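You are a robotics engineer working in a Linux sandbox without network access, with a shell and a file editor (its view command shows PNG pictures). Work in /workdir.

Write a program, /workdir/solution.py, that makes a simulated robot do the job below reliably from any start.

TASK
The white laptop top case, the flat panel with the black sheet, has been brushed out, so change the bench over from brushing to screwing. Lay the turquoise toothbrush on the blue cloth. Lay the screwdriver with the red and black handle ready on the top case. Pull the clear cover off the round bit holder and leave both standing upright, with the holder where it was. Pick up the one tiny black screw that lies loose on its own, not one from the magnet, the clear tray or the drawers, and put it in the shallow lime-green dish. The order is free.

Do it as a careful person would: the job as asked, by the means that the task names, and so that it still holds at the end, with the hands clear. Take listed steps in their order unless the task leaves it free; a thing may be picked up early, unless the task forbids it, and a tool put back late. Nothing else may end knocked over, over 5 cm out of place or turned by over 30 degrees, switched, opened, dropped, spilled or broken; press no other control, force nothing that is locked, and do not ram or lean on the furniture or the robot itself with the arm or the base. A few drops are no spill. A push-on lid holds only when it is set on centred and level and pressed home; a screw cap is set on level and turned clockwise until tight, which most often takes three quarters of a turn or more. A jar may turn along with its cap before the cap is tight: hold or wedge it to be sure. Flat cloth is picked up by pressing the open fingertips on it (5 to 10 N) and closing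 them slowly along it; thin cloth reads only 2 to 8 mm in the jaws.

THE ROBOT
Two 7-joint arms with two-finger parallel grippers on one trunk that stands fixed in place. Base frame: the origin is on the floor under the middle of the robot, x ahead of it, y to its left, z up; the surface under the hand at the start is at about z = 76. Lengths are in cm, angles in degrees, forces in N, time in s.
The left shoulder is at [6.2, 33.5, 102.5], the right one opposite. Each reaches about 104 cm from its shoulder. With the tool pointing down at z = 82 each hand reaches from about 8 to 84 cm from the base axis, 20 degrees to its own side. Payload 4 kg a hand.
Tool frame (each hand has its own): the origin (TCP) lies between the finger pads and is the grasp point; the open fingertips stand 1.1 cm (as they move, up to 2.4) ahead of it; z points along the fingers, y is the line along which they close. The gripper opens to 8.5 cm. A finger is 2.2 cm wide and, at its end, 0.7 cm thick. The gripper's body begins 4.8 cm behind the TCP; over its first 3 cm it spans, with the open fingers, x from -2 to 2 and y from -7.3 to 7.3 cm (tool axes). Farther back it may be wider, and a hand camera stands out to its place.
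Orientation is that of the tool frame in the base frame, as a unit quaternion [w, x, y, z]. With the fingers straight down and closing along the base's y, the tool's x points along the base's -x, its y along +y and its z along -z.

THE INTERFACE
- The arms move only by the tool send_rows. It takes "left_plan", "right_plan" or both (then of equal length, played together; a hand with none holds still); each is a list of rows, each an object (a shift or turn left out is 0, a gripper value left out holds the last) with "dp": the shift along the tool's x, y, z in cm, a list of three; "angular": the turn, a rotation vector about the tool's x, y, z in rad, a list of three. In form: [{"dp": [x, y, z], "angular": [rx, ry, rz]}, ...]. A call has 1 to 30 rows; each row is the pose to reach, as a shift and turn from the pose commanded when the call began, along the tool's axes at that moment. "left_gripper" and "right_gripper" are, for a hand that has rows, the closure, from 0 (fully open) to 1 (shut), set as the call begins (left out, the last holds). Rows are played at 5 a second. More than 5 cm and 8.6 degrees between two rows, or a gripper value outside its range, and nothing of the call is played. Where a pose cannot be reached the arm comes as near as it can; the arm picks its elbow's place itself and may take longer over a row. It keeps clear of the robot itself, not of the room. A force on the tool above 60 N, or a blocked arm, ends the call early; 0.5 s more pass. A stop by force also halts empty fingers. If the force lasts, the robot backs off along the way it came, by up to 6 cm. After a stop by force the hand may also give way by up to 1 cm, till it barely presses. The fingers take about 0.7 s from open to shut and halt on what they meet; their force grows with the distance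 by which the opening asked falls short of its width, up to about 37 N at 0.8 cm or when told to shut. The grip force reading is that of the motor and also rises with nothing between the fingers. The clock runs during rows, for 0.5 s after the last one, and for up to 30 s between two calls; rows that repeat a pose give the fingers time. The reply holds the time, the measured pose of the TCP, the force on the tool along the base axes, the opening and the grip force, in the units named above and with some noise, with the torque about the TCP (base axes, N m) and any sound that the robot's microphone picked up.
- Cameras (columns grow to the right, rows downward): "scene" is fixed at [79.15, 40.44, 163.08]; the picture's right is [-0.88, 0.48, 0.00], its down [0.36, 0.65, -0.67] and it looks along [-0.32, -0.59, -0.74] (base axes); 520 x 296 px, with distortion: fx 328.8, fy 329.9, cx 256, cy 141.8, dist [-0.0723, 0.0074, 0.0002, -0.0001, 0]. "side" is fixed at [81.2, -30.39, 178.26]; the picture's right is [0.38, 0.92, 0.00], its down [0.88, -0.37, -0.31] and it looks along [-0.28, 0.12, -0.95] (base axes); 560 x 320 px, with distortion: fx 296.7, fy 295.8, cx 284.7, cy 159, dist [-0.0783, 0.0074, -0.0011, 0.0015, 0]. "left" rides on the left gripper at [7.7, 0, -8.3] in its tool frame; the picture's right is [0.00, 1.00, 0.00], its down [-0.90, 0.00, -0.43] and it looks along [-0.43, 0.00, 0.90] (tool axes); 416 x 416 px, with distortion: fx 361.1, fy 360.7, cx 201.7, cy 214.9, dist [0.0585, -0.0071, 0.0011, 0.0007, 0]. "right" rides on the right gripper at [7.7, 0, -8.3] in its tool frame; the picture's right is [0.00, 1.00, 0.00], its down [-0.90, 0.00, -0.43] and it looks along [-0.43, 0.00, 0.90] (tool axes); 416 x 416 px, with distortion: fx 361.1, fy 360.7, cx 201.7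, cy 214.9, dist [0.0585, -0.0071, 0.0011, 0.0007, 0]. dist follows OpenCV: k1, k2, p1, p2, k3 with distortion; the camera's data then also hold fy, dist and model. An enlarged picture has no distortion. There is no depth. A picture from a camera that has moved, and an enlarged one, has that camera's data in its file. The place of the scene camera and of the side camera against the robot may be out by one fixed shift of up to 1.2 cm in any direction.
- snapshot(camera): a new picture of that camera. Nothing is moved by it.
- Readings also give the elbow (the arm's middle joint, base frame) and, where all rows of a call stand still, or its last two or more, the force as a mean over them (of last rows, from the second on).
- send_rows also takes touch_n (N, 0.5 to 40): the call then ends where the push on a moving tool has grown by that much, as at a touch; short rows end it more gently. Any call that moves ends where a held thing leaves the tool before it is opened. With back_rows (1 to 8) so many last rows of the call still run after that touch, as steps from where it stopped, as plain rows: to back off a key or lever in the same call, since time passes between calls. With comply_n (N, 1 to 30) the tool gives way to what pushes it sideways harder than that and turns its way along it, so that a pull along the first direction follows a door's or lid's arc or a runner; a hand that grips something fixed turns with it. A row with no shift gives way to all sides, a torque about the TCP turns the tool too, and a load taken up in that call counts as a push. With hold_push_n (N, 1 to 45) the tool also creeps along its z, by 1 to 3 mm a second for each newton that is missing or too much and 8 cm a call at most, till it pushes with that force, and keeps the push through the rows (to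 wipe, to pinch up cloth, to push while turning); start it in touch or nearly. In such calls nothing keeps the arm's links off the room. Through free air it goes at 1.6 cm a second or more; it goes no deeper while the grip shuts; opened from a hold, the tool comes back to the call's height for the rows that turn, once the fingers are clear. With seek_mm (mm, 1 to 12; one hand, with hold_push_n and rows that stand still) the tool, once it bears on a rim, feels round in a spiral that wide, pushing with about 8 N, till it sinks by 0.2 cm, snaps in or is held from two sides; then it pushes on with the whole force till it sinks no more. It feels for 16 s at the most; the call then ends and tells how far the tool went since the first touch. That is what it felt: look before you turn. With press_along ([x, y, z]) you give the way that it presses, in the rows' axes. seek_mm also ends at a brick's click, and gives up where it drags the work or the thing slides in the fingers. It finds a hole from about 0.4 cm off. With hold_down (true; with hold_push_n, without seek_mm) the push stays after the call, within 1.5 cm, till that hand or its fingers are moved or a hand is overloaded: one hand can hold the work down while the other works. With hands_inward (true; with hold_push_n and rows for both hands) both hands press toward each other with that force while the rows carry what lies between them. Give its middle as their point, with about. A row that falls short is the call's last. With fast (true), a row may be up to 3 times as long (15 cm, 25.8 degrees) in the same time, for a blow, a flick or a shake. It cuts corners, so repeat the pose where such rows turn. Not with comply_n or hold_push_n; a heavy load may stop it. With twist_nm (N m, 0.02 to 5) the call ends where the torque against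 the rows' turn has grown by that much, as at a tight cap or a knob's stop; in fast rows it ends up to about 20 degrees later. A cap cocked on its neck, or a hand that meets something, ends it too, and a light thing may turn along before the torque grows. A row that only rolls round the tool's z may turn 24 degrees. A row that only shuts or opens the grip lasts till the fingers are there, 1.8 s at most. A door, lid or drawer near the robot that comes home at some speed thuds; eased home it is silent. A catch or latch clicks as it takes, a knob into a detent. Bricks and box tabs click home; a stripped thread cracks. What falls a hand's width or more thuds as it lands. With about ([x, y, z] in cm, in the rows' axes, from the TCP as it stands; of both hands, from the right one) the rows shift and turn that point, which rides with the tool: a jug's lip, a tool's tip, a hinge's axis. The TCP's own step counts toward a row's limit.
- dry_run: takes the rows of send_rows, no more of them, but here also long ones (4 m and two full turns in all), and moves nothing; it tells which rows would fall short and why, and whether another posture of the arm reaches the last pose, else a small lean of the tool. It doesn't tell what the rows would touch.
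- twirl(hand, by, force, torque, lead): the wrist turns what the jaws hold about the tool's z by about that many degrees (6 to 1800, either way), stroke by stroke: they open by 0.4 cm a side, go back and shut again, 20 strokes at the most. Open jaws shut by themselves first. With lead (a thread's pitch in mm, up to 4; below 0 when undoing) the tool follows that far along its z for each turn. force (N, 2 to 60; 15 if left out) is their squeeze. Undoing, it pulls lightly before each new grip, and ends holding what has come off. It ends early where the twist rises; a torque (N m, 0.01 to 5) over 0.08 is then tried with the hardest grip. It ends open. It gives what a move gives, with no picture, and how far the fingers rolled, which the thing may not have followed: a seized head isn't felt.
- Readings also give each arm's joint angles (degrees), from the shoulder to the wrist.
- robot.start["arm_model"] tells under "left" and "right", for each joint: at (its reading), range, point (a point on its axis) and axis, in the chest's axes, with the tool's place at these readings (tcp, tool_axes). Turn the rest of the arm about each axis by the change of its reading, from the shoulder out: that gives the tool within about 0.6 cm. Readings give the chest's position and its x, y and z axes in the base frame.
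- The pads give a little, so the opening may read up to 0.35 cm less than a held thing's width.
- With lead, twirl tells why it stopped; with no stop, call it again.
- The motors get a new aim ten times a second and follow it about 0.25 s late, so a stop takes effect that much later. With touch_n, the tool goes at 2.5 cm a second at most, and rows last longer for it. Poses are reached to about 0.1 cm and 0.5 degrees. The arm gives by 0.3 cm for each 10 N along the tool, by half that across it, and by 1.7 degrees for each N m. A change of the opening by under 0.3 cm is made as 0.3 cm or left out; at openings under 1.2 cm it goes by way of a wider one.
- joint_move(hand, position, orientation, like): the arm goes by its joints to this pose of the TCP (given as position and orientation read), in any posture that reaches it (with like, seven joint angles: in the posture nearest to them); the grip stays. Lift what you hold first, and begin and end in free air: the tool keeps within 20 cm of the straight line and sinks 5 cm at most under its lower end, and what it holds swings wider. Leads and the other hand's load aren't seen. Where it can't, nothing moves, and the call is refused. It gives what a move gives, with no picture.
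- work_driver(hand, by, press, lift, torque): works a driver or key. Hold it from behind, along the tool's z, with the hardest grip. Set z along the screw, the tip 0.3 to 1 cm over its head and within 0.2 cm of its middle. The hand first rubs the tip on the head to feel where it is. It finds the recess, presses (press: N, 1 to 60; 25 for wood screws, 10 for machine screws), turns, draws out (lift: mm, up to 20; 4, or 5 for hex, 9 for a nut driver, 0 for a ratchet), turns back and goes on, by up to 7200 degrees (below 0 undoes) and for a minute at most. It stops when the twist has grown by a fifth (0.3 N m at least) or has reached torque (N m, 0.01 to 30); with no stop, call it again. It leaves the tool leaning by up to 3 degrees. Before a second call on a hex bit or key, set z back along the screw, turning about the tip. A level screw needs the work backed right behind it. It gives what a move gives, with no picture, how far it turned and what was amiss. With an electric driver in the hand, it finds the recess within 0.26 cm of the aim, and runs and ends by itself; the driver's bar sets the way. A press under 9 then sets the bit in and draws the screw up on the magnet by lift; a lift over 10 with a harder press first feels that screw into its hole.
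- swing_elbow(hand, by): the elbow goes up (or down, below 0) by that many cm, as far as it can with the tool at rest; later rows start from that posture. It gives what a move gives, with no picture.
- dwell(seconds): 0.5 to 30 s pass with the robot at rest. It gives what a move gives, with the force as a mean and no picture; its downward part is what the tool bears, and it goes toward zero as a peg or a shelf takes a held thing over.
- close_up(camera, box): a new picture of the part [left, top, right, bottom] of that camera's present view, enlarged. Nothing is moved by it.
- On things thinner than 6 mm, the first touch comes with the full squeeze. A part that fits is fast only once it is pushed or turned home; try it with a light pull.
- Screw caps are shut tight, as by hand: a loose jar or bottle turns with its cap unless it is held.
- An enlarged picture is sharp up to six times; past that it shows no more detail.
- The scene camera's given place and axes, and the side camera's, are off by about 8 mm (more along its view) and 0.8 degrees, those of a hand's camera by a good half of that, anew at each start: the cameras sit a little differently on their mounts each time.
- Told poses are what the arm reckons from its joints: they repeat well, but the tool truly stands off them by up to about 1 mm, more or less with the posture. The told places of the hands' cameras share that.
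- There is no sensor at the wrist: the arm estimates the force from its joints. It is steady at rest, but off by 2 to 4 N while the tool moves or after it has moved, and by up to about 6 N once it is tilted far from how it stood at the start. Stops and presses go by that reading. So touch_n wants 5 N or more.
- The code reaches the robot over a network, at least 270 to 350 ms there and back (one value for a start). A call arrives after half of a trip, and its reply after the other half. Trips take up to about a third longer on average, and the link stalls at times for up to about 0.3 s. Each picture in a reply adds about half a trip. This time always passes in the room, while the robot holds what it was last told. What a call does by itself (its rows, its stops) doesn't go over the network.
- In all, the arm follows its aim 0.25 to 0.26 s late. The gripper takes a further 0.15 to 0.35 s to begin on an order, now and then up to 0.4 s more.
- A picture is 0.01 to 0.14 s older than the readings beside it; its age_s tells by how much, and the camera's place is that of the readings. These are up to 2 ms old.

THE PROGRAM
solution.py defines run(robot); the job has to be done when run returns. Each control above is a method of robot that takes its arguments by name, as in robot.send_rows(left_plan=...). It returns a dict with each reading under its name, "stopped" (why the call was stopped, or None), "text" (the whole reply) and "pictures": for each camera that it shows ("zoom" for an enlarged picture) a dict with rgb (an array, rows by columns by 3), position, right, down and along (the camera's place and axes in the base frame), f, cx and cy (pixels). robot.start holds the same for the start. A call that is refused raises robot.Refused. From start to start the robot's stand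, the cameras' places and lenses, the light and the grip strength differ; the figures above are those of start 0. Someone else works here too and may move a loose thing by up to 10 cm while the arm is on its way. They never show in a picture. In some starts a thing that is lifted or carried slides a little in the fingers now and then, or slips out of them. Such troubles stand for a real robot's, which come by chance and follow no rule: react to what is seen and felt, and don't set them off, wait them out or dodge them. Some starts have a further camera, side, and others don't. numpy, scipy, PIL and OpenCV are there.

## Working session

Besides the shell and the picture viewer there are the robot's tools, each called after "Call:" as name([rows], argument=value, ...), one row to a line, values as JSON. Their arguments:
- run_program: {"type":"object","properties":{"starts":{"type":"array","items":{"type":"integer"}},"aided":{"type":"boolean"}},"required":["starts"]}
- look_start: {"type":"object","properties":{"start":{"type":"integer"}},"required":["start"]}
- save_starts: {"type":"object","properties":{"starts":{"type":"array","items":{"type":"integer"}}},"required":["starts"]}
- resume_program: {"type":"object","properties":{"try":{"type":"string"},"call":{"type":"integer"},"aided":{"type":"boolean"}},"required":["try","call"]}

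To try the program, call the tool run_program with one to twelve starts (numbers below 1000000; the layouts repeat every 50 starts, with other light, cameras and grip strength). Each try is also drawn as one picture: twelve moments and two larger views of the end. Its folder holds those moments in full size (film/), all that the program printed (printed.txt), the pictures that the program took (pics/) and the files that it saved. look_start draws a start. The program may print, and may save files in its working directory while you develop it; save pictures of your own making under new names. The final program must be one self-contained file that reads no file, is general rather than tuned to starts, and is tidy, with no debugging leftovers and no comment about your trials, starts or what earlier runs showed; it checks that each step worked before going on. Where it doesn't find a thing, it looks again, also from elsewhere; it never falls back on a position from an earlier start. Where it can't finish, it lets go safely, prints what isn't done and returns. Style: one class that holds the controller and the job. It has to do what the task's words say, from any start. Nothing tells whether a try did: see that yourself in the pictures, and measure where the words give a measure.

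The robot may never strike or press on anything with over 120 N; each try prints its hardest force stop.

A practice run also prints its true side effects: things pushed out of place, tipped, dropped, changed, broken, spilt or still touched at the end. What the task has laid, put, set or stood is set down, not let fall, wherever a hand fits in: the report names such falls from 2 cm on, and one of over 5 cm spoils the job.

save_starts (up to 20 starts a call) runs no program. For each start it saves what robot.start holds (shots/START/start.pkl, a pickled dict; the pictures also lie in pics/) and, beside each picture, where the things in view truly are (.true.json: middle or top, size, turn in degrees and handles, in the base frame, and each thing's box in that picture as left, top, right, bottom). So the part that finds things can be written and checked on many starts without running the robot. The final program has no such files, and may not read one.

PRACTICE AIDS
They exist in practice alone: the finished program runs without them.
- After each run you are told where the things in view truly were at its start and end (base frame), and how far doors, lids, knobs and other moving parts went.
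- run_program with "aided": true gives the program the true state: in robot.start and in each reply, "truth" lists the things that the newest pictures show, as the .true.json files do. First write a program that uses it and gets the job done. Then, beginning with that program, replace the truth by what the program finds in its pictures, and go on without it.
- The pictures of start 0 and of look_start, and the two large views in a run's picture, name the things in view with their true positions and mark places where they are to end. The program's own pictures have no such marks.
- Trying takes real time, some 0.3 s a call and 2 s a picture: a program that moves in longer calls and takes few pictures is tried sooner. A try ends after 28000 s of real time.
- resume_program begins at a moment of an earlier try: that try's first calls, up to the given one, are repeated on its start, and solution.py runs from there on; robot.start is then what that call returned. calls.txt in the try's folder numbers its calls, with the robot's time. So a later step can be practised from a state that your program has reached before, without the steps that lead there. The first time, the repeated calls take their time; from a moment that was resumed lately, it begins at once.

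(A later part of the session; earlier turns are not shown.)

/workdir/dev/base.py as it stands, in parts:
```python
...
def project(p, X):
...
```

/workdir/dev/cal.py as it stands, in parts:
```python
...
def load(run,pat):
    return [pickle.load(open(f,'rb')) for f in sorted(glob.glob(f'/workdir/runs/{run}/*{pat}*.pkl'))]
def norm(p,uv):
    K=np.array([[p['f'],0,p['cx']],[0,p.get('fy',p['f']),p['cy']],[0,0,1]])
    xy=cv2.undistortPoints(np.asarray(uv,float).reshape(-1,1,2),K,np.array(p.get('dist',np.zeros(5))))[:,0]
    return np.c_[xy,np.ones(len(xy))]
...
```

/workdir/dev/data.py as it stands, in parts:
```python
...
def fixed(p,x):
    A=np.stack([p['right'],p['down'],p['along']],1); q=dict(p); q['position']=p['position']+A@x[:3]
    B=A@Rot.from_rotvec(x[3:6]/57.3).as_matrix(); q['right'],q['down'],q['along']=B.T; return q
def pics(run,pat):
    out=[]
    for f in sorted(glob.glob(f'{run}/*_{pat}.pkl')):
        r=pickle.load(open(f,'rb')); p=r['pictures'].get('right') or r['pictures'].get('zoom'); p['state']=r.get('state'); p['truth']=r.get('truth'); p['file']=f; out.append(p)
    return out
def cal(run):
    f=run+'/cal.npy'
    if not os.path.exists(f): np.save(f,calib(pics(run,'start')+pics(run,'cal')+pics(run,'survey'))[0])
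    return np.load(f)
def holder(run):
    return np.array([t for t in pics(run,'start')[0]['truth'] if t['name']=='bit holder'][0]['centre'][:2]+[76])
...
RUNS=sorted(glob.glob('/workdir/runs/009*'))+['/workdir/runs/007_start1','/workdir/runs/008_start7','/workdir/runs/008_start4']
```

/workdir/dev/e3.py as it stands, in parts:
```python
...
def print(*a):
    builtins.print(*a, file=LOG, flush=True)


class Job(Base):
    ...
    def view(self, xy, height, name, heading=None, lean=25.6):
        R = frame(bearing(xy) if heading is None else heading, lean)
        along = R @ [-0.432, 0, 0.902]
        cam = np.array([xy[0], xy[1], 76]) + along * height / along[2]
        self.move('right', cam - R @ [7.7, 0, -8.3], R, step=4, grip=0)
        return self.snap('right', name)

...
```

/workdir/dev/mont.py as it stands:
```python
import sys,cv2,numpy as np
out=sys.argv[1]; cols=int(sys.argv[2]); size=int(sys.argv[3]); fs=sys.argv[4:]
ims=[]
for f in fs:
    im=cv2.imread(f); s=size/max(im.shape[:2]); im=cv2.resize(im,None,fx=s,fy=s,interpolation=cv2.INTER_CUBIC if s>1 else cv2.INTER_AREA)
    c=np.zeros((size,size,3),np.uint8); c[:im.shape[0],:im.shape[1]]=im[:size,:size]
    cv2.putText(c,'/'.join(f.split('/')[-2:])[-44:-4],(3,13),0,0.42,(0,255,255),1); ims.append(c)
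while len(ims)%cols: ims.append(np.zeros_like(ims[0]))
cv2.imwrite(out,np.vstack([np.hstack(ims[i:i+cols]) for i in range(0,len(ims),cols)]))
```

View /tmp/m.png

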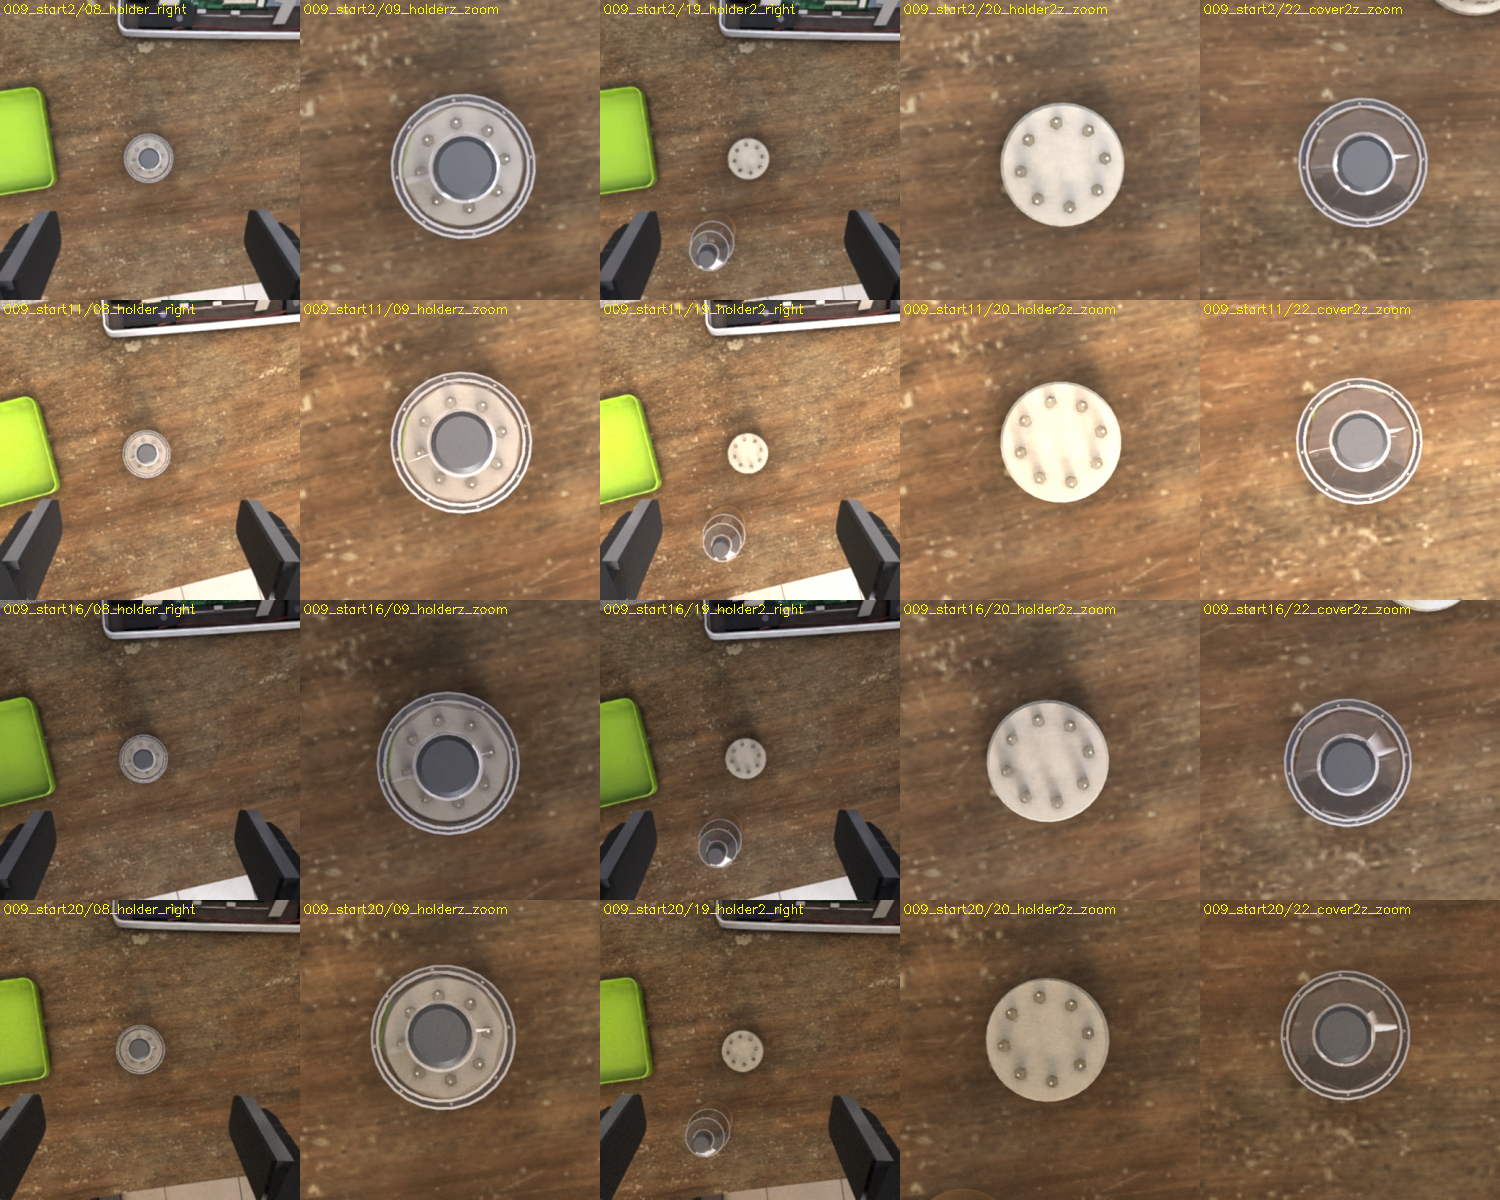

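View /tmp/m2.png

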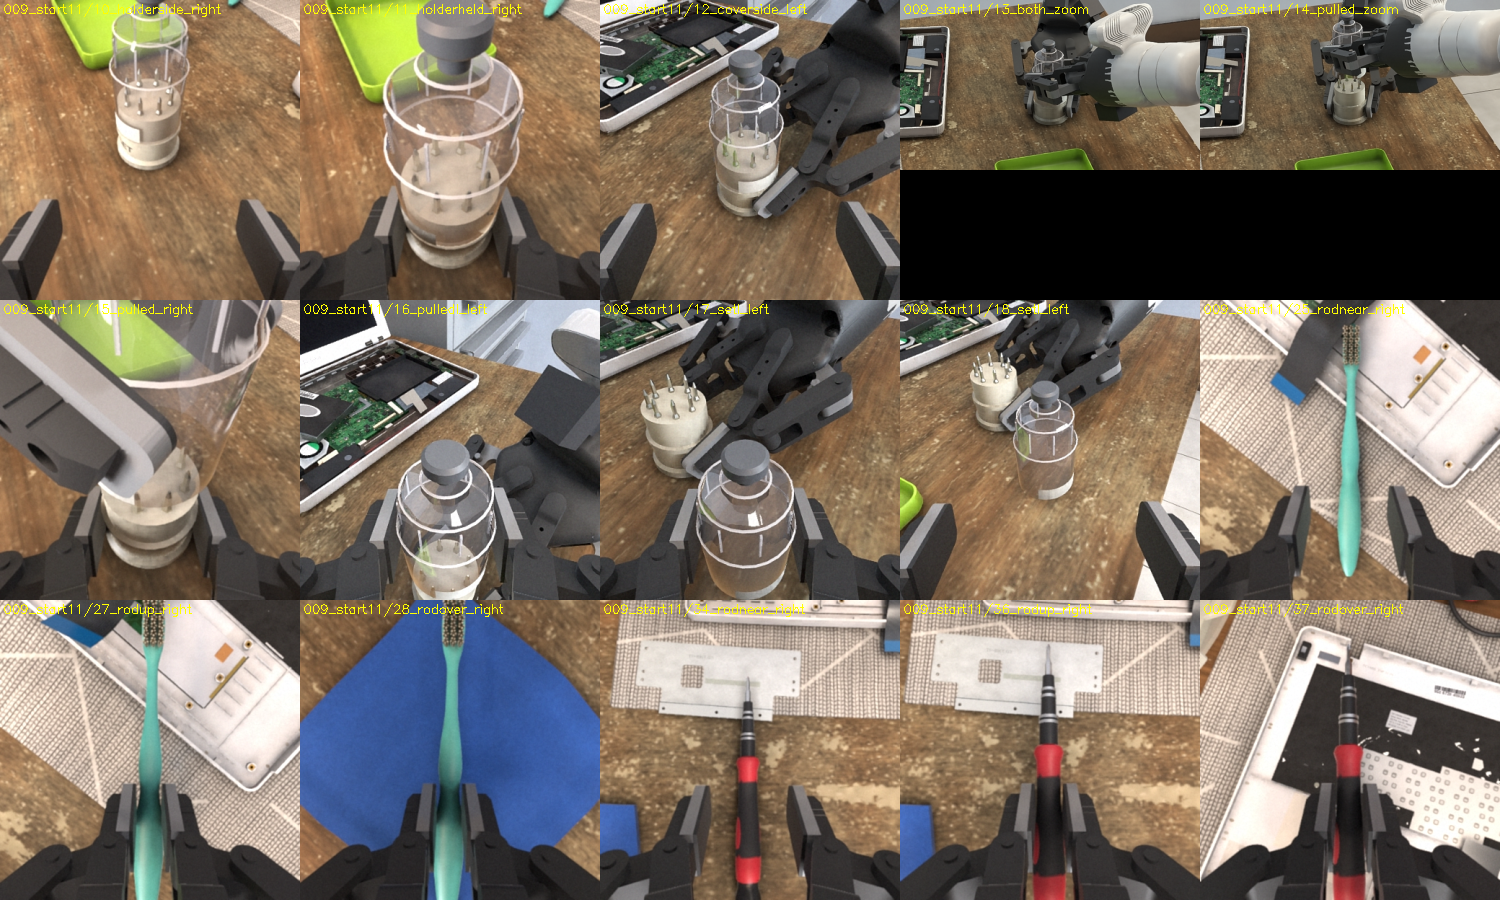

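```bash
cd /workdir/dev && cat > /tmp/r.py <<'EOF'
import sys; sys.path.insert(0,'/workdir/dev')
from data import *
from scipy.ndimage import map_coordinates
from scipy.optimize import minimize
V=[]
for run in RUNS[:8]:
    x=cal(run); H=holder(run)
    for n in ('holder','holderz','holderside','holderheld'):
        for p in pics(run,n): V.append((fixed(p,x),H,cv2.GaussianBlur(p['rgb'][...,2].astype(np.float32),(0,0),0.8)))
a=np.linspace(0,2*np.pi,48,endpoint=False); C=np.c_[np.cos(a),np.sin(a),0*a]
def sc(p,H,g,r,h):
    I=[map_coordinates(g,project(p,H+C*(r+d)+[0,0,h]).T[::-1],order=1) for d in (-.15,0,.15)]
    return np.clip(I[1]-np.maximum(I[0],I[2]),0,25).mean()
G=[np.array([i,j,0])*.06 for i in range(-3,4) for j in range(-3,4)]
for r0,h0 in ((2.15,7.1),(1.8,8.8),(1.0,9.7)):
    out=[]
    for r in r0+np.arange(-.15,.16,.05):
        for h in h0+np.arange(-.45,.46,.15):
            out.append((np.mean([max(sum(sc(p,H+d,g,r,h) for p,H,g in V[4*k:4*k+4]) for d in G[::2]) for k in range(4)]),r,h))
    print(np.round(sorted(out)[::-1][:4],2).tolist())
d=pickle.load(open('/workdir/shots/1/start.pkl','rb')); m=d['arm_model']['right']; print({k:np.round(v,1).tolist() for k,v in m.items()})
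EOF
python3 /tmp/r.py; grep -h " w 0\.\| w -0" ../runs/009_start{2,16}/log.txt | sed 's/.* w / w /' | cut -c1-30 | head -40 | tr '\n' ';'
```

```text
[[41.99, 2.1, 6.95], [39.24, 2.05, 7.1], [39.0, 2.05, 6.95], [36.95, 2.1, 7.1]]
[[39.77, 1.75, 9.1], [36.55, 1.7, 9.1], [33.34, 1.75, 8.95], [32.34, 1.75, 9.25]]
[[47.24, 0.9, 9.85], [44.04, 0.9, 9.7], [40.14, 0.9, 9.55], [39.75, 0.9, 10.0]]
 w 0.0 28.4  row 4 (right hand; w 0.0 28.4 None [16.9, 60.2, ; w 0.0 28.1 None [17.6, 62.3, ; w 0.52 37.2 None [-12.0, 68.5; w 0.52 37.2 None [-11.5, 66.4; w 0.49 37.1 None [-10.0, 47.8; w 0.49 37.7 None [-9.5, 49.6,; w 0.49 37.4  row 9 (right han; w 0.0 34.0  row 4 (right hand; w 0.0 33.3 None [8.0, 64.5, -; w 0.0 33.1  row 18 (right han; w 0.48 39.2 None [-8.3, 79.7,; w 0.48 39.6 None [-7.8, 78.1,; w 0.48 39.4 None [-15.4, 52.5; w 0.48 39.5 None [-15.7, 54.8; w 0.48 39.5  row 9 (right han;Traceback (most recent call last):
  File "/tmp/r.py", line 21, in <module>
    d=pickle.load(open('/workdir/shots/1/start.pkl','rb')); m=d['arm_model']['right']; print({k:np.round(v,1).tolist() for k,v in m.items()})
                                                                                                ~~~~~~~~^^^^^
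    return _wrapfunc(a, 'round', decimals=decimals, out=out)
    return _wrapit(obj, method, *args, **kwds)
    result = getattr(arr, method)(*args, **kwds)
numpy._core._exceptions._UFuncOutputCastingError: Cannot cast ufunc 'multiply' output from dtype('float64') to dtype('bool') with casting rule 'same_kind'
```

```bash
cd /workdir && python3 dev/mont.py /tmp/m.png 5 280 $(for s in 11 16; do ls runs/009_start$s/4[3-9]*png runs/009_start$s/5*png runs/009_start$s/*cloth2*png; done)
```

```text
(no output)
```

View /tmp/m.png

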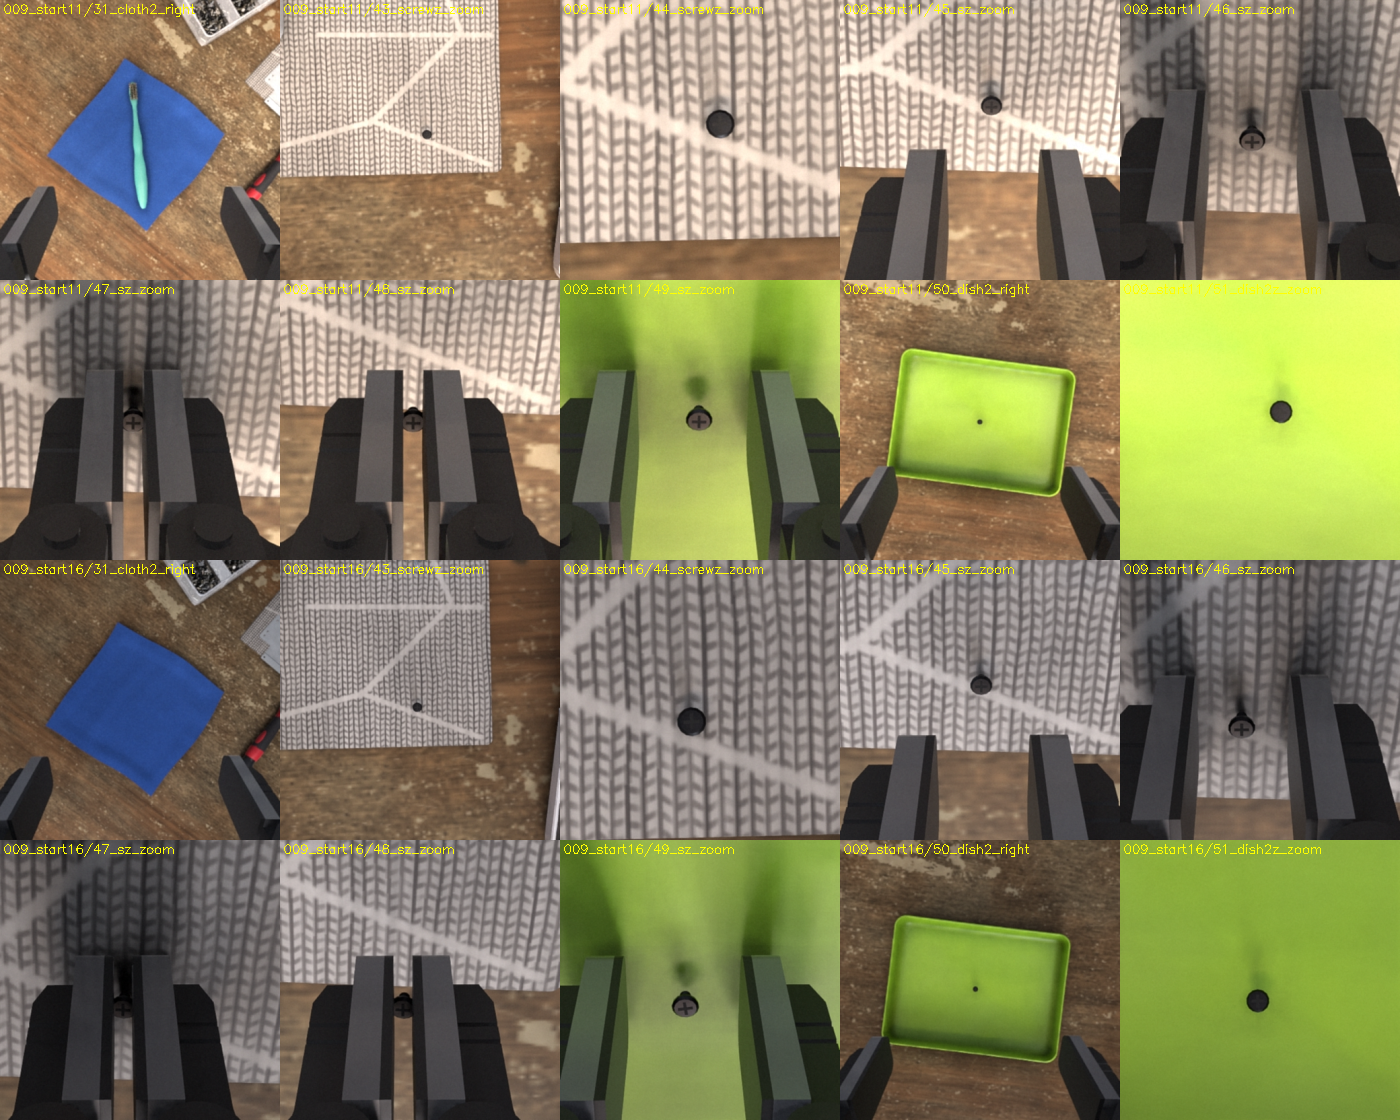

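```bash
cd /workdir && python3 -c "
import pickle,numpy as np
for s in (1,7):
  d=pickle.load(open(f'shots/{s}/start.pkl','rb')); print(d['arm_model']['right']); print(d['chest position'],d['chest axes']); print({k:(type(v).__name__) for k,v in d['pictures']['right'].items()})
"; grep -B2 -A12 "row 4 (right" runs/009_start2/log.txt | cut -c1-210 | head -30
```

```text
{'at': [19.2, 11.28, 51.95, 88.32, -8.83, 84.64, -146.95], 'range': [[-175.0, 175.0], [-126.0, 126.0], [-175.0, 175.0], [2.0, 145.0], [-175.0, 175.0], [-117.0, 117.0], [-175.0, 175.0]], 'point': [[6.0, -33.0, -12.84], [6.18, -33.51, 0.0], [10.27, -32.76, 20.63], [14.5, -30.87, 41.16], [32.23, -41.65, 39.15], [41.09, -47.38, 38.18], [41.11, -47.4, 21.44]], 'axis': [[0.0, 0.0, 1.0], [-0.3289, 0.9444, 0.0], [-0.1847, -0.0643, -0.9807], [0.5265, 0.8361, -0.154], [-0.8349, 0.5427, 0.0917], [0.5449, 0.8385, -0.0011], [-0.0008, 0.0019, 1.0]], 'slides': [False, False, False, False, False, False, False], 'tcp': [41.12, -47.42, 7.23], 'tool_axes': [[-1.0, -0.0006, -0.0008], [-0.0006, 1.0, -0.0019], [0.0008, -0.0019, -1.0]]}
[-0.0, -0.0, 102.47] [[1.0, -0.0002, 0.0], [0.0002, 1.0, 0.0], [0.0, 0.0, 1.0]]
{'position': 'ndarray', 'right': 'ndarray', 'down': 'ndarray', 'along': 'ndarray', 'f': 'float', 'cx': 'float', 'cy': 'float', 'fy': 'float', 'dist': 'ndarray', 'model': 'str', 'age_s': 'float', 'rgb': 'ndarray'}
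{'at': [66.78, 13.52, 94.54, 85.32, -13.55, 95.57, -153.43], 'range': [[-175.0, 175.0], [-126.0, 126.0], [-175.0, 175.0], [2.0, 145.0], [-175.0, 175.0], [-117.0, 117.0], [-175.0, 175.0]], 'point': [[6.0, -33.0, -12.84], [6.49, -33.21, 0.0], [9.02, -28.94, 20.45], [11.25, -23.87, 40.76], [30.1, -32.59, 42.65], [39.54, -37.29, 43.69], [39.56, -37.27, 26.94]], 'axis': [[0.0, 0.0, 1.0], [-0.919, 0.3943, 0.0], [-0.0922, -0.2149, -0.9723], [0.4548, 0.8595, -0.2331], [-0.8904, 0.4446, -0.0978], [0.4468, 0.8947, 0.0001], [-0.0007, 0.0002, 1.0]], 'slides': [False, False, False, False, False, False, False], 'tcp': [39.57, -37.28, 12.74], 'tool_axes': [[-1.0, -0.0005, -0.0007], [-0.0005, 1.0, -0.0002], [0.0007, -0.0002, -1.0]]}
[-0.0, 0.0, 102.49] [[1.0, 0.0, 0.0], [0.0, 1.0, 0.0], [0.0, 0.0, 1.0]]
{'position': 'ndarray', 'right': 'ndarray', 'down': 'ndarray', 'along': 'ndarray', 'f': 'float', 'cx': 'float', 'cy': 'float', 'fy': 'float', 'dist': 'ndarray', 'model': 'str', 'age_s': 'float', 'rgb': 'ndarray'}
move right [ 74.08 -20.84  78.91] err [0. 0. 0.] 0.0 F [1.0, 0.9, 1.7] w 1.44 40.4 None [-18.5, 68.8, -57.8, 69.6, 57.9, 50.2, -2.4] t 136.1
  CHANGE reply old toothbrush [76.0, -19.3, 77.3] -> [75.7, -19.7, 77.2] 36.0 4
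move right [ 74.09 -20.74  82.1 ] err [-0.01  0.01  0.05] 0.14 F [2.6, -0.8, 2.0] w 0.0 28.4  row 4 (right hand): the held thing left the tool; the comma [-18.5, 66.3, -59.0, 68.4, 55.6, 53.1, -1.0] t 138.0
move right [55.61 12.11 82.1 ] err [ 0.01 -0.04  0.03] 0.39 F [3.7, 0.3, 0.1] w 0.0 28.4 None [16.9, 60.2, -51.9, 77.4, 61.3, 48.9, -36.7] t 143.1
move right [55.61 12.11 78.6 ] err [0.03 0.03 0.34] 0.32 F [0.1, -0.7, 5.0] w 0.0 28.1 None [17.6, 62.3, -49.4, 78.5, 63.4, 45.1, -38.2] t 148.0
  CHANGE reply microfibre cloth [57.3, 13.8, 76.3] -> [57.4, 13.5, 76.3] None None
move right [55.64 12.14 78.94] err [-0.03  0.01  0.03] 0.11 F [2.8, -0.7, 1.3] w 2.95 0.1 None [17.6, 62.3, -49.4, 78.4, 63.3, 45.2, -38.1] t 151.2
move right [55.61 12.15 84.97] err [-0.05 -0.06 -0.41] 0.4 F [2.1, -0.6, 0.8] w 3.01 0.1 None [16.8, 57.7, -52.1, 77.2, 58.9, 49.8, -34.7] t 152.6
move right [54.83 11.52 97.19] err [ 0.04 -0.01  0.05] 0.3 F [2.4, -0.6, 1.4] w 8.48 0.1 None [13.5, 46.6, -57.8, 77.1, 54.0, 55.2, -34.8] t 154.7
move right [ 80.13 -14.23  98.72] err [-0.07  0.13 -0.1 ] 0.35 F [1.1, -0.9, 0.6] w 8.48 0.0 None [-8.6, 51.1, -51.1, 67.4, 58.9, 44.4, -34.4] t 158.8
move right [64.11 -3.54 89.19] err [ 0.07 -0.02 -0.02] 0.27 F [3.4, -2.2, 0.2] w 8.48 0.0 None [-0.5, 49.2, -50.4, 85.9, 59.3, 43.4, -42.3] t 161.3
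move right [64.71 -2.   82.86] err [ 0.02 -0.08 -0.01] 0.18 F [-0.1, 0.4, 1.0] w 4.03 0.0 None [32.4, 46.7, -7.6, 91.5, 66.1, 27.9, -92.8] t 164.9
move right [64.71 -2.   78.86] err [-0.04  0.   -0.04] 0.14 F [-0.2, -1.5, 2.4] w 4.03 0.1 None [35.6, 50.6, -2.4, 92.2, 71.1, 23.2, -100.5] t 167.8
move right [64.67 -2.   78.82] err [0.01 0.03 0.05] 0.11 F [0.0, -1.6, 2.6] w 1.51 40.7 None [35.6, 50.5, -2.4, 92.2, 71.1, 23.3, -100.5] t 170.7
  CHANGE reply red precision screwdriver [67.1, -2.0, 76.8] -> [67.1, -2.0, 79.9] -90.0 90
```

Create /workdir/dev/v0.py:
```python
import cv2
import numpy as np
from scipy.spatial.transform import Rotation
import data

UP = np.array([0.0, 0.0, 1.0])
COLOURS = {
    'blue': (220, 20, 0.45, 1.0, 0.12, 9.0),
    'lime': (78, 24, 0.40, 1.0, 0.20, 9.0),
    'turquoise': (172, 22, 0.25, 1.0, 0.25, 9.0),
    'red': (354, 14, 0.50, 1.0, 0.28, 9.0),
    'wood': (32, 16, 0.22, 0.75, 0.15, 9.0),
    'pale': (0, 180, 0.0, 0.27, 0.40, 9.0),
    'black': (0, 180, 0.0, 1.0, 0.0, 0.33),
}
SHAPES = {
    'cloth': (0.4, 90, [('blue', -8.3, 8.3, 8.3)]),
    'dish': (1.6, 180, [('lime', -5.5, 5.5, 7.5)]),
    'case': (0.8, 360, [('pale', -9.3, 9.3, 14.3), ('black', -1.8, 6.9, 12.5), ('pale', -0.7, 2.6, 6.6)]),
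    'brush': (1.1, 360, [('turquoise', -8.2, 6.0, 0.3), ('turquoise', -7.6, 2.2, 0.55), ('turquoise', -6.5, -2.0, 0.75)]),
    'screwdriver': (1.0, 360, [('black', -7.8, -6.2, 0.5), ('red', -6.2, -4.7, 0.8), ('black', -2.0, 0.1, 0.6),
                               ('red', 0.1, 1.9, 0.7), ('black', 1.9, 3.0, 0.4)]),
}


def unit(heading):
    return np.array([np.cos(np.radians(heading)), np.sin(np.radians(heading)), 0.0])


def fingertip(opening):
    return 2.4 + 5.715 * (np.sqrt(1 - (opening / 11.43 - 0.103) ** 2) - 0.995)


def project(view, points):
    local = (points - view['eye']) @ view['axes']
    return local[..., :2] / np.maximum(local[..., 2:], 0.1) * view['focal'] + view['middle']


def make_view(p, x, gains):
    p = data.fixed(p, x)
    v = dict(eye=p['position'], axes=np.stack([p['right'], p['down'], p['along']], 1), focal=np.array([p['f'], p.get('fy', p['f'])]), middle=np.array([p['cx'], p['cy']]))
    K = np.array([[p['f'], 0, p['cx']], [0, v['focal'][1], p['cy']], [0, 0, 1]])
    layers = cv2.undistort(np.dstack([p['rgb'] * gains, np.ones(p['rgb'].shape[:2])]).astype(np.float32), K, p.get('dist', np.zeros(5)))
    v['rgb'] = layers[..., :3].copy()
    clear = (layers[..., 3] > 0.99).astype(np.uint8)
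    s = p['state']
    w, qx, qy, qz = s['right_orientation']
    R = Rotation.from_quat([qx, qy, qz, w]).as_matrix()
    P = np.array(s['right_position'])
    half = s['right_grip_width'] / 2
    end = fingertip(2 * half)
    for side in (-1, 1):
        pts = np.array([[a * xx, side * y, z] for a in (-1, 1) for xx, y, z in ((1.4, half - .25, end + .1), (1.4, half + 1.1, end + .1), (1.5, half - .25, end - 4), (2.1, half + 4.5, end - 5.5), (2.1, half, end - 6))])
        cv2.fillConvexPoly(clear, cv2.convexHull(project(v, P + pts @ R.T).astype(np.int32)), 0)
    v['clear'] = clear
    v['truth'] = {t['name']: t for t in p['truth']}
    v['file'] = p['file']
    return v


def balance(ps):
    px = np.concatenate([p['rgb'].reshape(-1, 3) for p in ps]).astype(float)
    level = np.percentile(px.min(1), 97)
    px = px[px.max(1) < 250]
    white = px[px.min(1) >= np.percentile(px.min(1), 94)].mean(0)
    return white.min() / white / level


def chart(view, centre, radius, scale):
    steps = np.arange(-int(radius * scale), int(radius * scale) + 1) / scale
    x, y = np.meshgrid(steps, steps, indexing='ij')
    points = centre + np.dstack([x, y, 0 * x])
    pixels = project(view, points).clip(-9, 9999).astype(np.float32)
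    return points, cv2.remap(view['rgb'], pixels, None, cv2.INTER_LINEAR), cv2.remap(view['clear'], pixels, None, cv2.INTER_NEAREST) > 0


def coloured(rgb, colour):
    hue, spread, dull, vivid, dark, bright = COLOURS[colour]
    h, s, v = cv2.split(cv2.cvtColor(rgb, cv2.COLOR_RGB2HSV))
    return (abs((h - hue + 180) % 360 - 180) <= spread) & (s >= dull) & (s <= vivid) & (v >= dark) & (v <= bright)


def grid(radius, scale):
    steps = np.arange(-int(radius * scale), int(radius * scale) + 1) / scale
    return np.stack(np.meshgrid(steps, steps, [0.0], indexing='ij'), -1)[:, :, 0]


def stencils(parts, heading, offsets):
    along, across = offsets @ unit(heading), offsets @ unit(heading + 90)
    masks = {colour: np.zeros(along.shape, np.float32) for colour, *_ in parts}
    for colour, start, end, half in parts:
        inside = (along >= start) & (along <= end) & (abs(across) <= half)
        for name, mask in masks.items():
            mask[inside] = name == colour
    return masks


def find_shape(view, name, near, radius, headings=None, table=76):
    height, period, parts = SHAPES[name]
    size = max(np.hypot(max(-a, b), w) for _, a, b, w in parts)
    centre = np.array([near[0], near[1], table + height])
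    headings = np.arange(0, period, 6) if headings is None else headings
    for scale in (32 / size, 96 / size):
        points, rgb, valid = chart(view, centre, radius + size, scale)
        offsets = grid(size, scale)
        votes = {colour: ((2 * coloured(rgb, colour) - 1) * valid).astype(np.float32) for colour, *_ in parts}
        soft = {c: cv2.GaussianBlur(v, (0, 0), 1.2) for c, v in votes.items()}
        best = None
        for heading in headings:
            masks = stencils(parts, heading, offsets)
            score = sum(cv2.matchTemplate(soft[c], m / m.sum(), cv2.TM_CCORR) for c, m in masks.items())
            if best is None or score.max() > best[0]:
                best = score.max(), np.unravel_index(score.argmax(), score.shape), heading, masks
        _, (i, j), heading, masks = best
        n = len(offsets)
        centre, radius, headings = points[i + n // 2, j + n // 2], 0.1 * size, heading + np.arange(-5, 6)
    cast = [votes[c][i:i + n, j:j + n][m > 0] for c, m in masks.items()]
    fit = min((v > 0).sum() / max((v != 0).sum(), 1) for v in cast)
    share = min((v != 0).mean() for v in cast)
    return centre, heading, fit, share


def band(inner, outer, scale):
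    distance = np.linalg.norm(grid(outer, scale), axis=2)
    return ((distance >= inner) & (distance <= outer)).astype(np.uint8)


def peaks(score, floor, spacing):
    top = (score > floor) & (score == cv2.dilate(score, np.ones((spacing, spacing))))
    return sorted(zip(*np.nonzero(top)), key=lambda at: -score[at])


def find_specks(view, near, radius, table=76, scale=12):
    points, rgb, valid = chart(view, np.array([near[0], near[1], table + 0.45]), radius, scale)
    value = np.where(valid, rgb.max(2), 1).astype(np.float32)
    core = cv2.GaussianBlur(value, (0, 0), 0.1 * scale)
    ground = cv2.erode(cv2.GaussianBlur(value, (0, 0), 0.15 * scale), band(0.6, 1.6, scale))
    contrast = (1 - core / (ground + 0.01)) * cv2.erode(valid.astype(np.uint8), band(0, 0.6, scale))
    out = []
    for i, j in peaks(contrast, 0.2, scale + 1):
        k = int(0.7 * scale)
        patch = value[max(i - k, 0):i + k + 1, max(j - k, 0):j + k + 1]
        width = 2 * np.sqrt((patch < (core[i, j] + ground[i, j]) / 2).sum() / np.pi) / scale
        out.append((points[i, j], contrast[i, j], core[i, j], ground[i, j], width))
    return out


RINGS = ((2.08, 4.2), (1.73, 6.3), (0.9, 7.0))


def find_cover(view, near, radius, foot, scale=16):
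    total = []
    for ring, height in RINGS:
        points, rgb, valid = chart(view, np.array([near[0], near[1], foot + height]), radius + 2.5, scale)
        light = np.log(rgb[..., 2] + 0.05)
        m = int(2.4 * scale)
        n = len(light) - 2 * m
        score = 0
        for angle in range(0, 360, 12):
            inner, line, outer = (cv2.getRectSubPix(light, (n, n), tuple((len(light) - 1) / 2 + unit(angle)[1::-1] * (ring + d) * scale)) for d in (-0.15, 0, 0.15))
            score = score + np.clip((line - np.maximum(inner, outer)) / 0.1, 0, 1) / 30
        total.append(score)
    s = cv2.GaussianBlur(sum(total) / 3, (0, 0), 0.5)
    i, j = np.unravel_index(s.argmax(), s.shape)
    return points[i + m, j + m], s[i, j], [t[i, j] for t in total]


def find_discs(view, near, radius, table=76, scale=5):
    points, rgb, valid = chart(view, np.array([near[0], near[1], table + 3.0]), radius, scale)
    light = (np.log(rgb[..., 2] + 0.03) * 2 - np.log(rgb[..., 0] + 0.03)).astype(np.float32)
    wood = (coloured(rgb, 'wood') & valid).astype(np.float32)

    def mean(image, inner, outer):
        k = band(inner, outer, scale)
        return cv2.filter2D(image, -1, k / k.sum())
    share = mean(wood, 3, 6)
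    ground = mean(light * wood, 3, 6) / np.maximum(share, 0.01)
    core = cv2.erode(cv2.GaussianBlur(np.where(valid, light, -3).astype(np.float32), (0, 0), 0.3 * scale), band(0, 1.4, scale))
    score = np.clip(core - ground, 0, 1.5) * share ** 2 * (mean(coloured(rgb, 'blue').astype(np.float32), 0, 2) < 0.1)
    return [(points[at], score[at], share[at]) for at in peaks(score.astype(np.float32), 0.03, 6 * scale + 1)]


def views(run, *names):
    x = data.cal(run)
    g = balance(data.pics(run, 'survey'))
    return [make_view(p, x, g) for n in names for p in data.pics(run, n)]
```

```text
New file created successfully at /workdir/dev/v0.py
```

```bash
cd /workdir/dev && cat > /tmp/t1.py <<'EOF'
import sys,time; sys.path.insert(0,'/workdir/dev')
from v0 import *
np.set_printoptions(precision=2,suppress=True,linewidth=200)
OFF=dict(brush=(25,20.7,37),cloth=(6.3,53.8,1.5),screwdriver=(16.1,38,0),case=(37.3,27.9,-3),dish=(4,18,0))
res={}
ims=[]
for run in data.RUNS:
    H=data.holder(run); S=views(run,'survey')
    if '11' in run:
        for v in views(run,'rod','rodnear','rodover','sz')[1:9]:
            ims.append(cv2.resize((np.clip(v['rgb']*200+(1-v['clear'][...,None])*np.array([60,0,60]),0,255)).astype(np.uint8)[...,::-1],(300,300)))
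    for n,o in OFF.items():
        T=H+[o[0],o[1],0]
        def rec(tag,r):
            c,h,f,s=r; per=SHAPES[n][1]; e=c[:2]-T[:2]
            if np.linalg.norm(e)>5: tag+=' far'
            res.setdefault((n,tag),[]).append([*e,(h-o[2]+per/2)%per-per/2,f,s])
        for v in S:
            t=time.time(); rec('survey',find_shape(v,n,v['eye'],32))
        for tag,k in dict(brush=[('rod',0),('rodnear',0)],screwdriver=[('rod',1),('rodnear',1)],cloth=[('cloth',0),('rodover',0),('cloth2',0)],case=[('case',0),('rodover',1),('case2',0)],dish=[('dish',0)])[n]:
            rec(tag,find_shape(views(run,tag)[k],n,T,12))
for k,v in sorted(res.items()): print(k,len(v),np.min(v,0),np.max(v,0))
cv2.imwrite('/tmp/m.png',np.vstack([np.hstack(ims[:4]),np.hstack(ims[4:8])]))
EOF
time python3 /tmp/t1.py
```

```text
('brush', 'rod') 11 [-0.09 -0.26 -1.    0.94  1.  ] [0.17 0.09 0.   0.97 1.  ]
('brush', 'rodnear') 11 [ 0.   -0.17 -1.    0.91  1.  ] [0.26 0.17 0.   0.94 1.  ]
('brush', 'survey') 27 [  -0.8    -1.18 -166.      0.      0.  ] [3.12 3.3  1.   0.99 1.  ]
('brush', 'survey far') 12 [ -53.82  -14.5  -175.      0.      0.  ] [  8.12  44.4  158.     0.93   0.15]
('case', 'case') 11 [-0.18 -0.36  0.    0.84  0.67] [0.   0.18 0.   0.89 0.97]
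('case', 'case2') 11 [-0.36 -0.36  0.    0.83  0.68] [0.   0.18 0.   0.87 0.97]
('case', 'rodover') 8 [-0.18 -0.18  0.    0.84  0.22] [0.   0.36 1.   0.86 0.24]
('case', 'rodover far') 3 [ -4.8   10.84 -95.     0.75   0.34] [ -4.62  11.02 -94.     0.78   0.38]
('case', 'survey') 18 [ -3.65  -0.47 -27.     0.63   0.28] [-0.05  2.71  1.    0.88  1.  ]
('case', 'survey far') 21 [-68.72 -47.64 -79.     0.     0.  ] [  5.91  22.79 173.     0.75   1.  ]
('cloth', 'cloth') 11 [ 0.   -0.24 -1.5   0.99  1.  ] [0.12 0.12 0.5  1.   1.  ]
('cloth', 'cloth2') 11 [-0.12 -0.37 -1.5   0.91  0.86] [0.12 0.   1.5  0.99 1.  ]
('cloth', 'rodover') 11 [ 0.24 -0.12 -1.5   0.87  0.61] [ 0.61  0.37 -1.5   1.    0.67]
('cloth', 'survey') 25 [-1.64 -2.08 -5.5   0.92  0.04] [ 0.72  0.73 17.5   1.    1.  ]
('cloth', 'survey far') 14 [-24.71 -95.66 -39.5    0.     0.  ] [ 12.97 -12.2   43.5    0.     0.  ]
('dish', 'dish') 11 [-0.1  -0.19  0.    1.    0.8 ] [0.19 0.1  0.   1.   1.  ]
('dish', 'survey') 34 [ -1.8   -2.65 -90.     0.94   0.02] [ 1.94  2.42 86.    1.    1.  ]
('dish', 'survey far') 5 [-26.52   3.82 -65.     0.     0.  ] [21.28 13.8  65.    0.    0.  ]
('screwdriver', 'rod') 11 [-0.24 -0.24  0.    0.88  0.83] [0.   0.16 1.   0.96 1.  ]
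('screwdriver', 'rodnear') 11 [-0.24 -0.33 -1.    0.92  0.69] [0.08 0.16 1.   0.95 0.88]
('screwdriver', 'survey') 23 [-0.27 -0.42 -2.    0.7   0.27] [0.08 0.35 3.   0.93 1.  ]
('screwdriver', 'survey far') 16 [ -40.34  -79.64 -179.      0.      0.  ] [35.41 21.   74.    0.    0.49]
real	0m46.780s
user	0m46.683s
sys	0m0.835s
```

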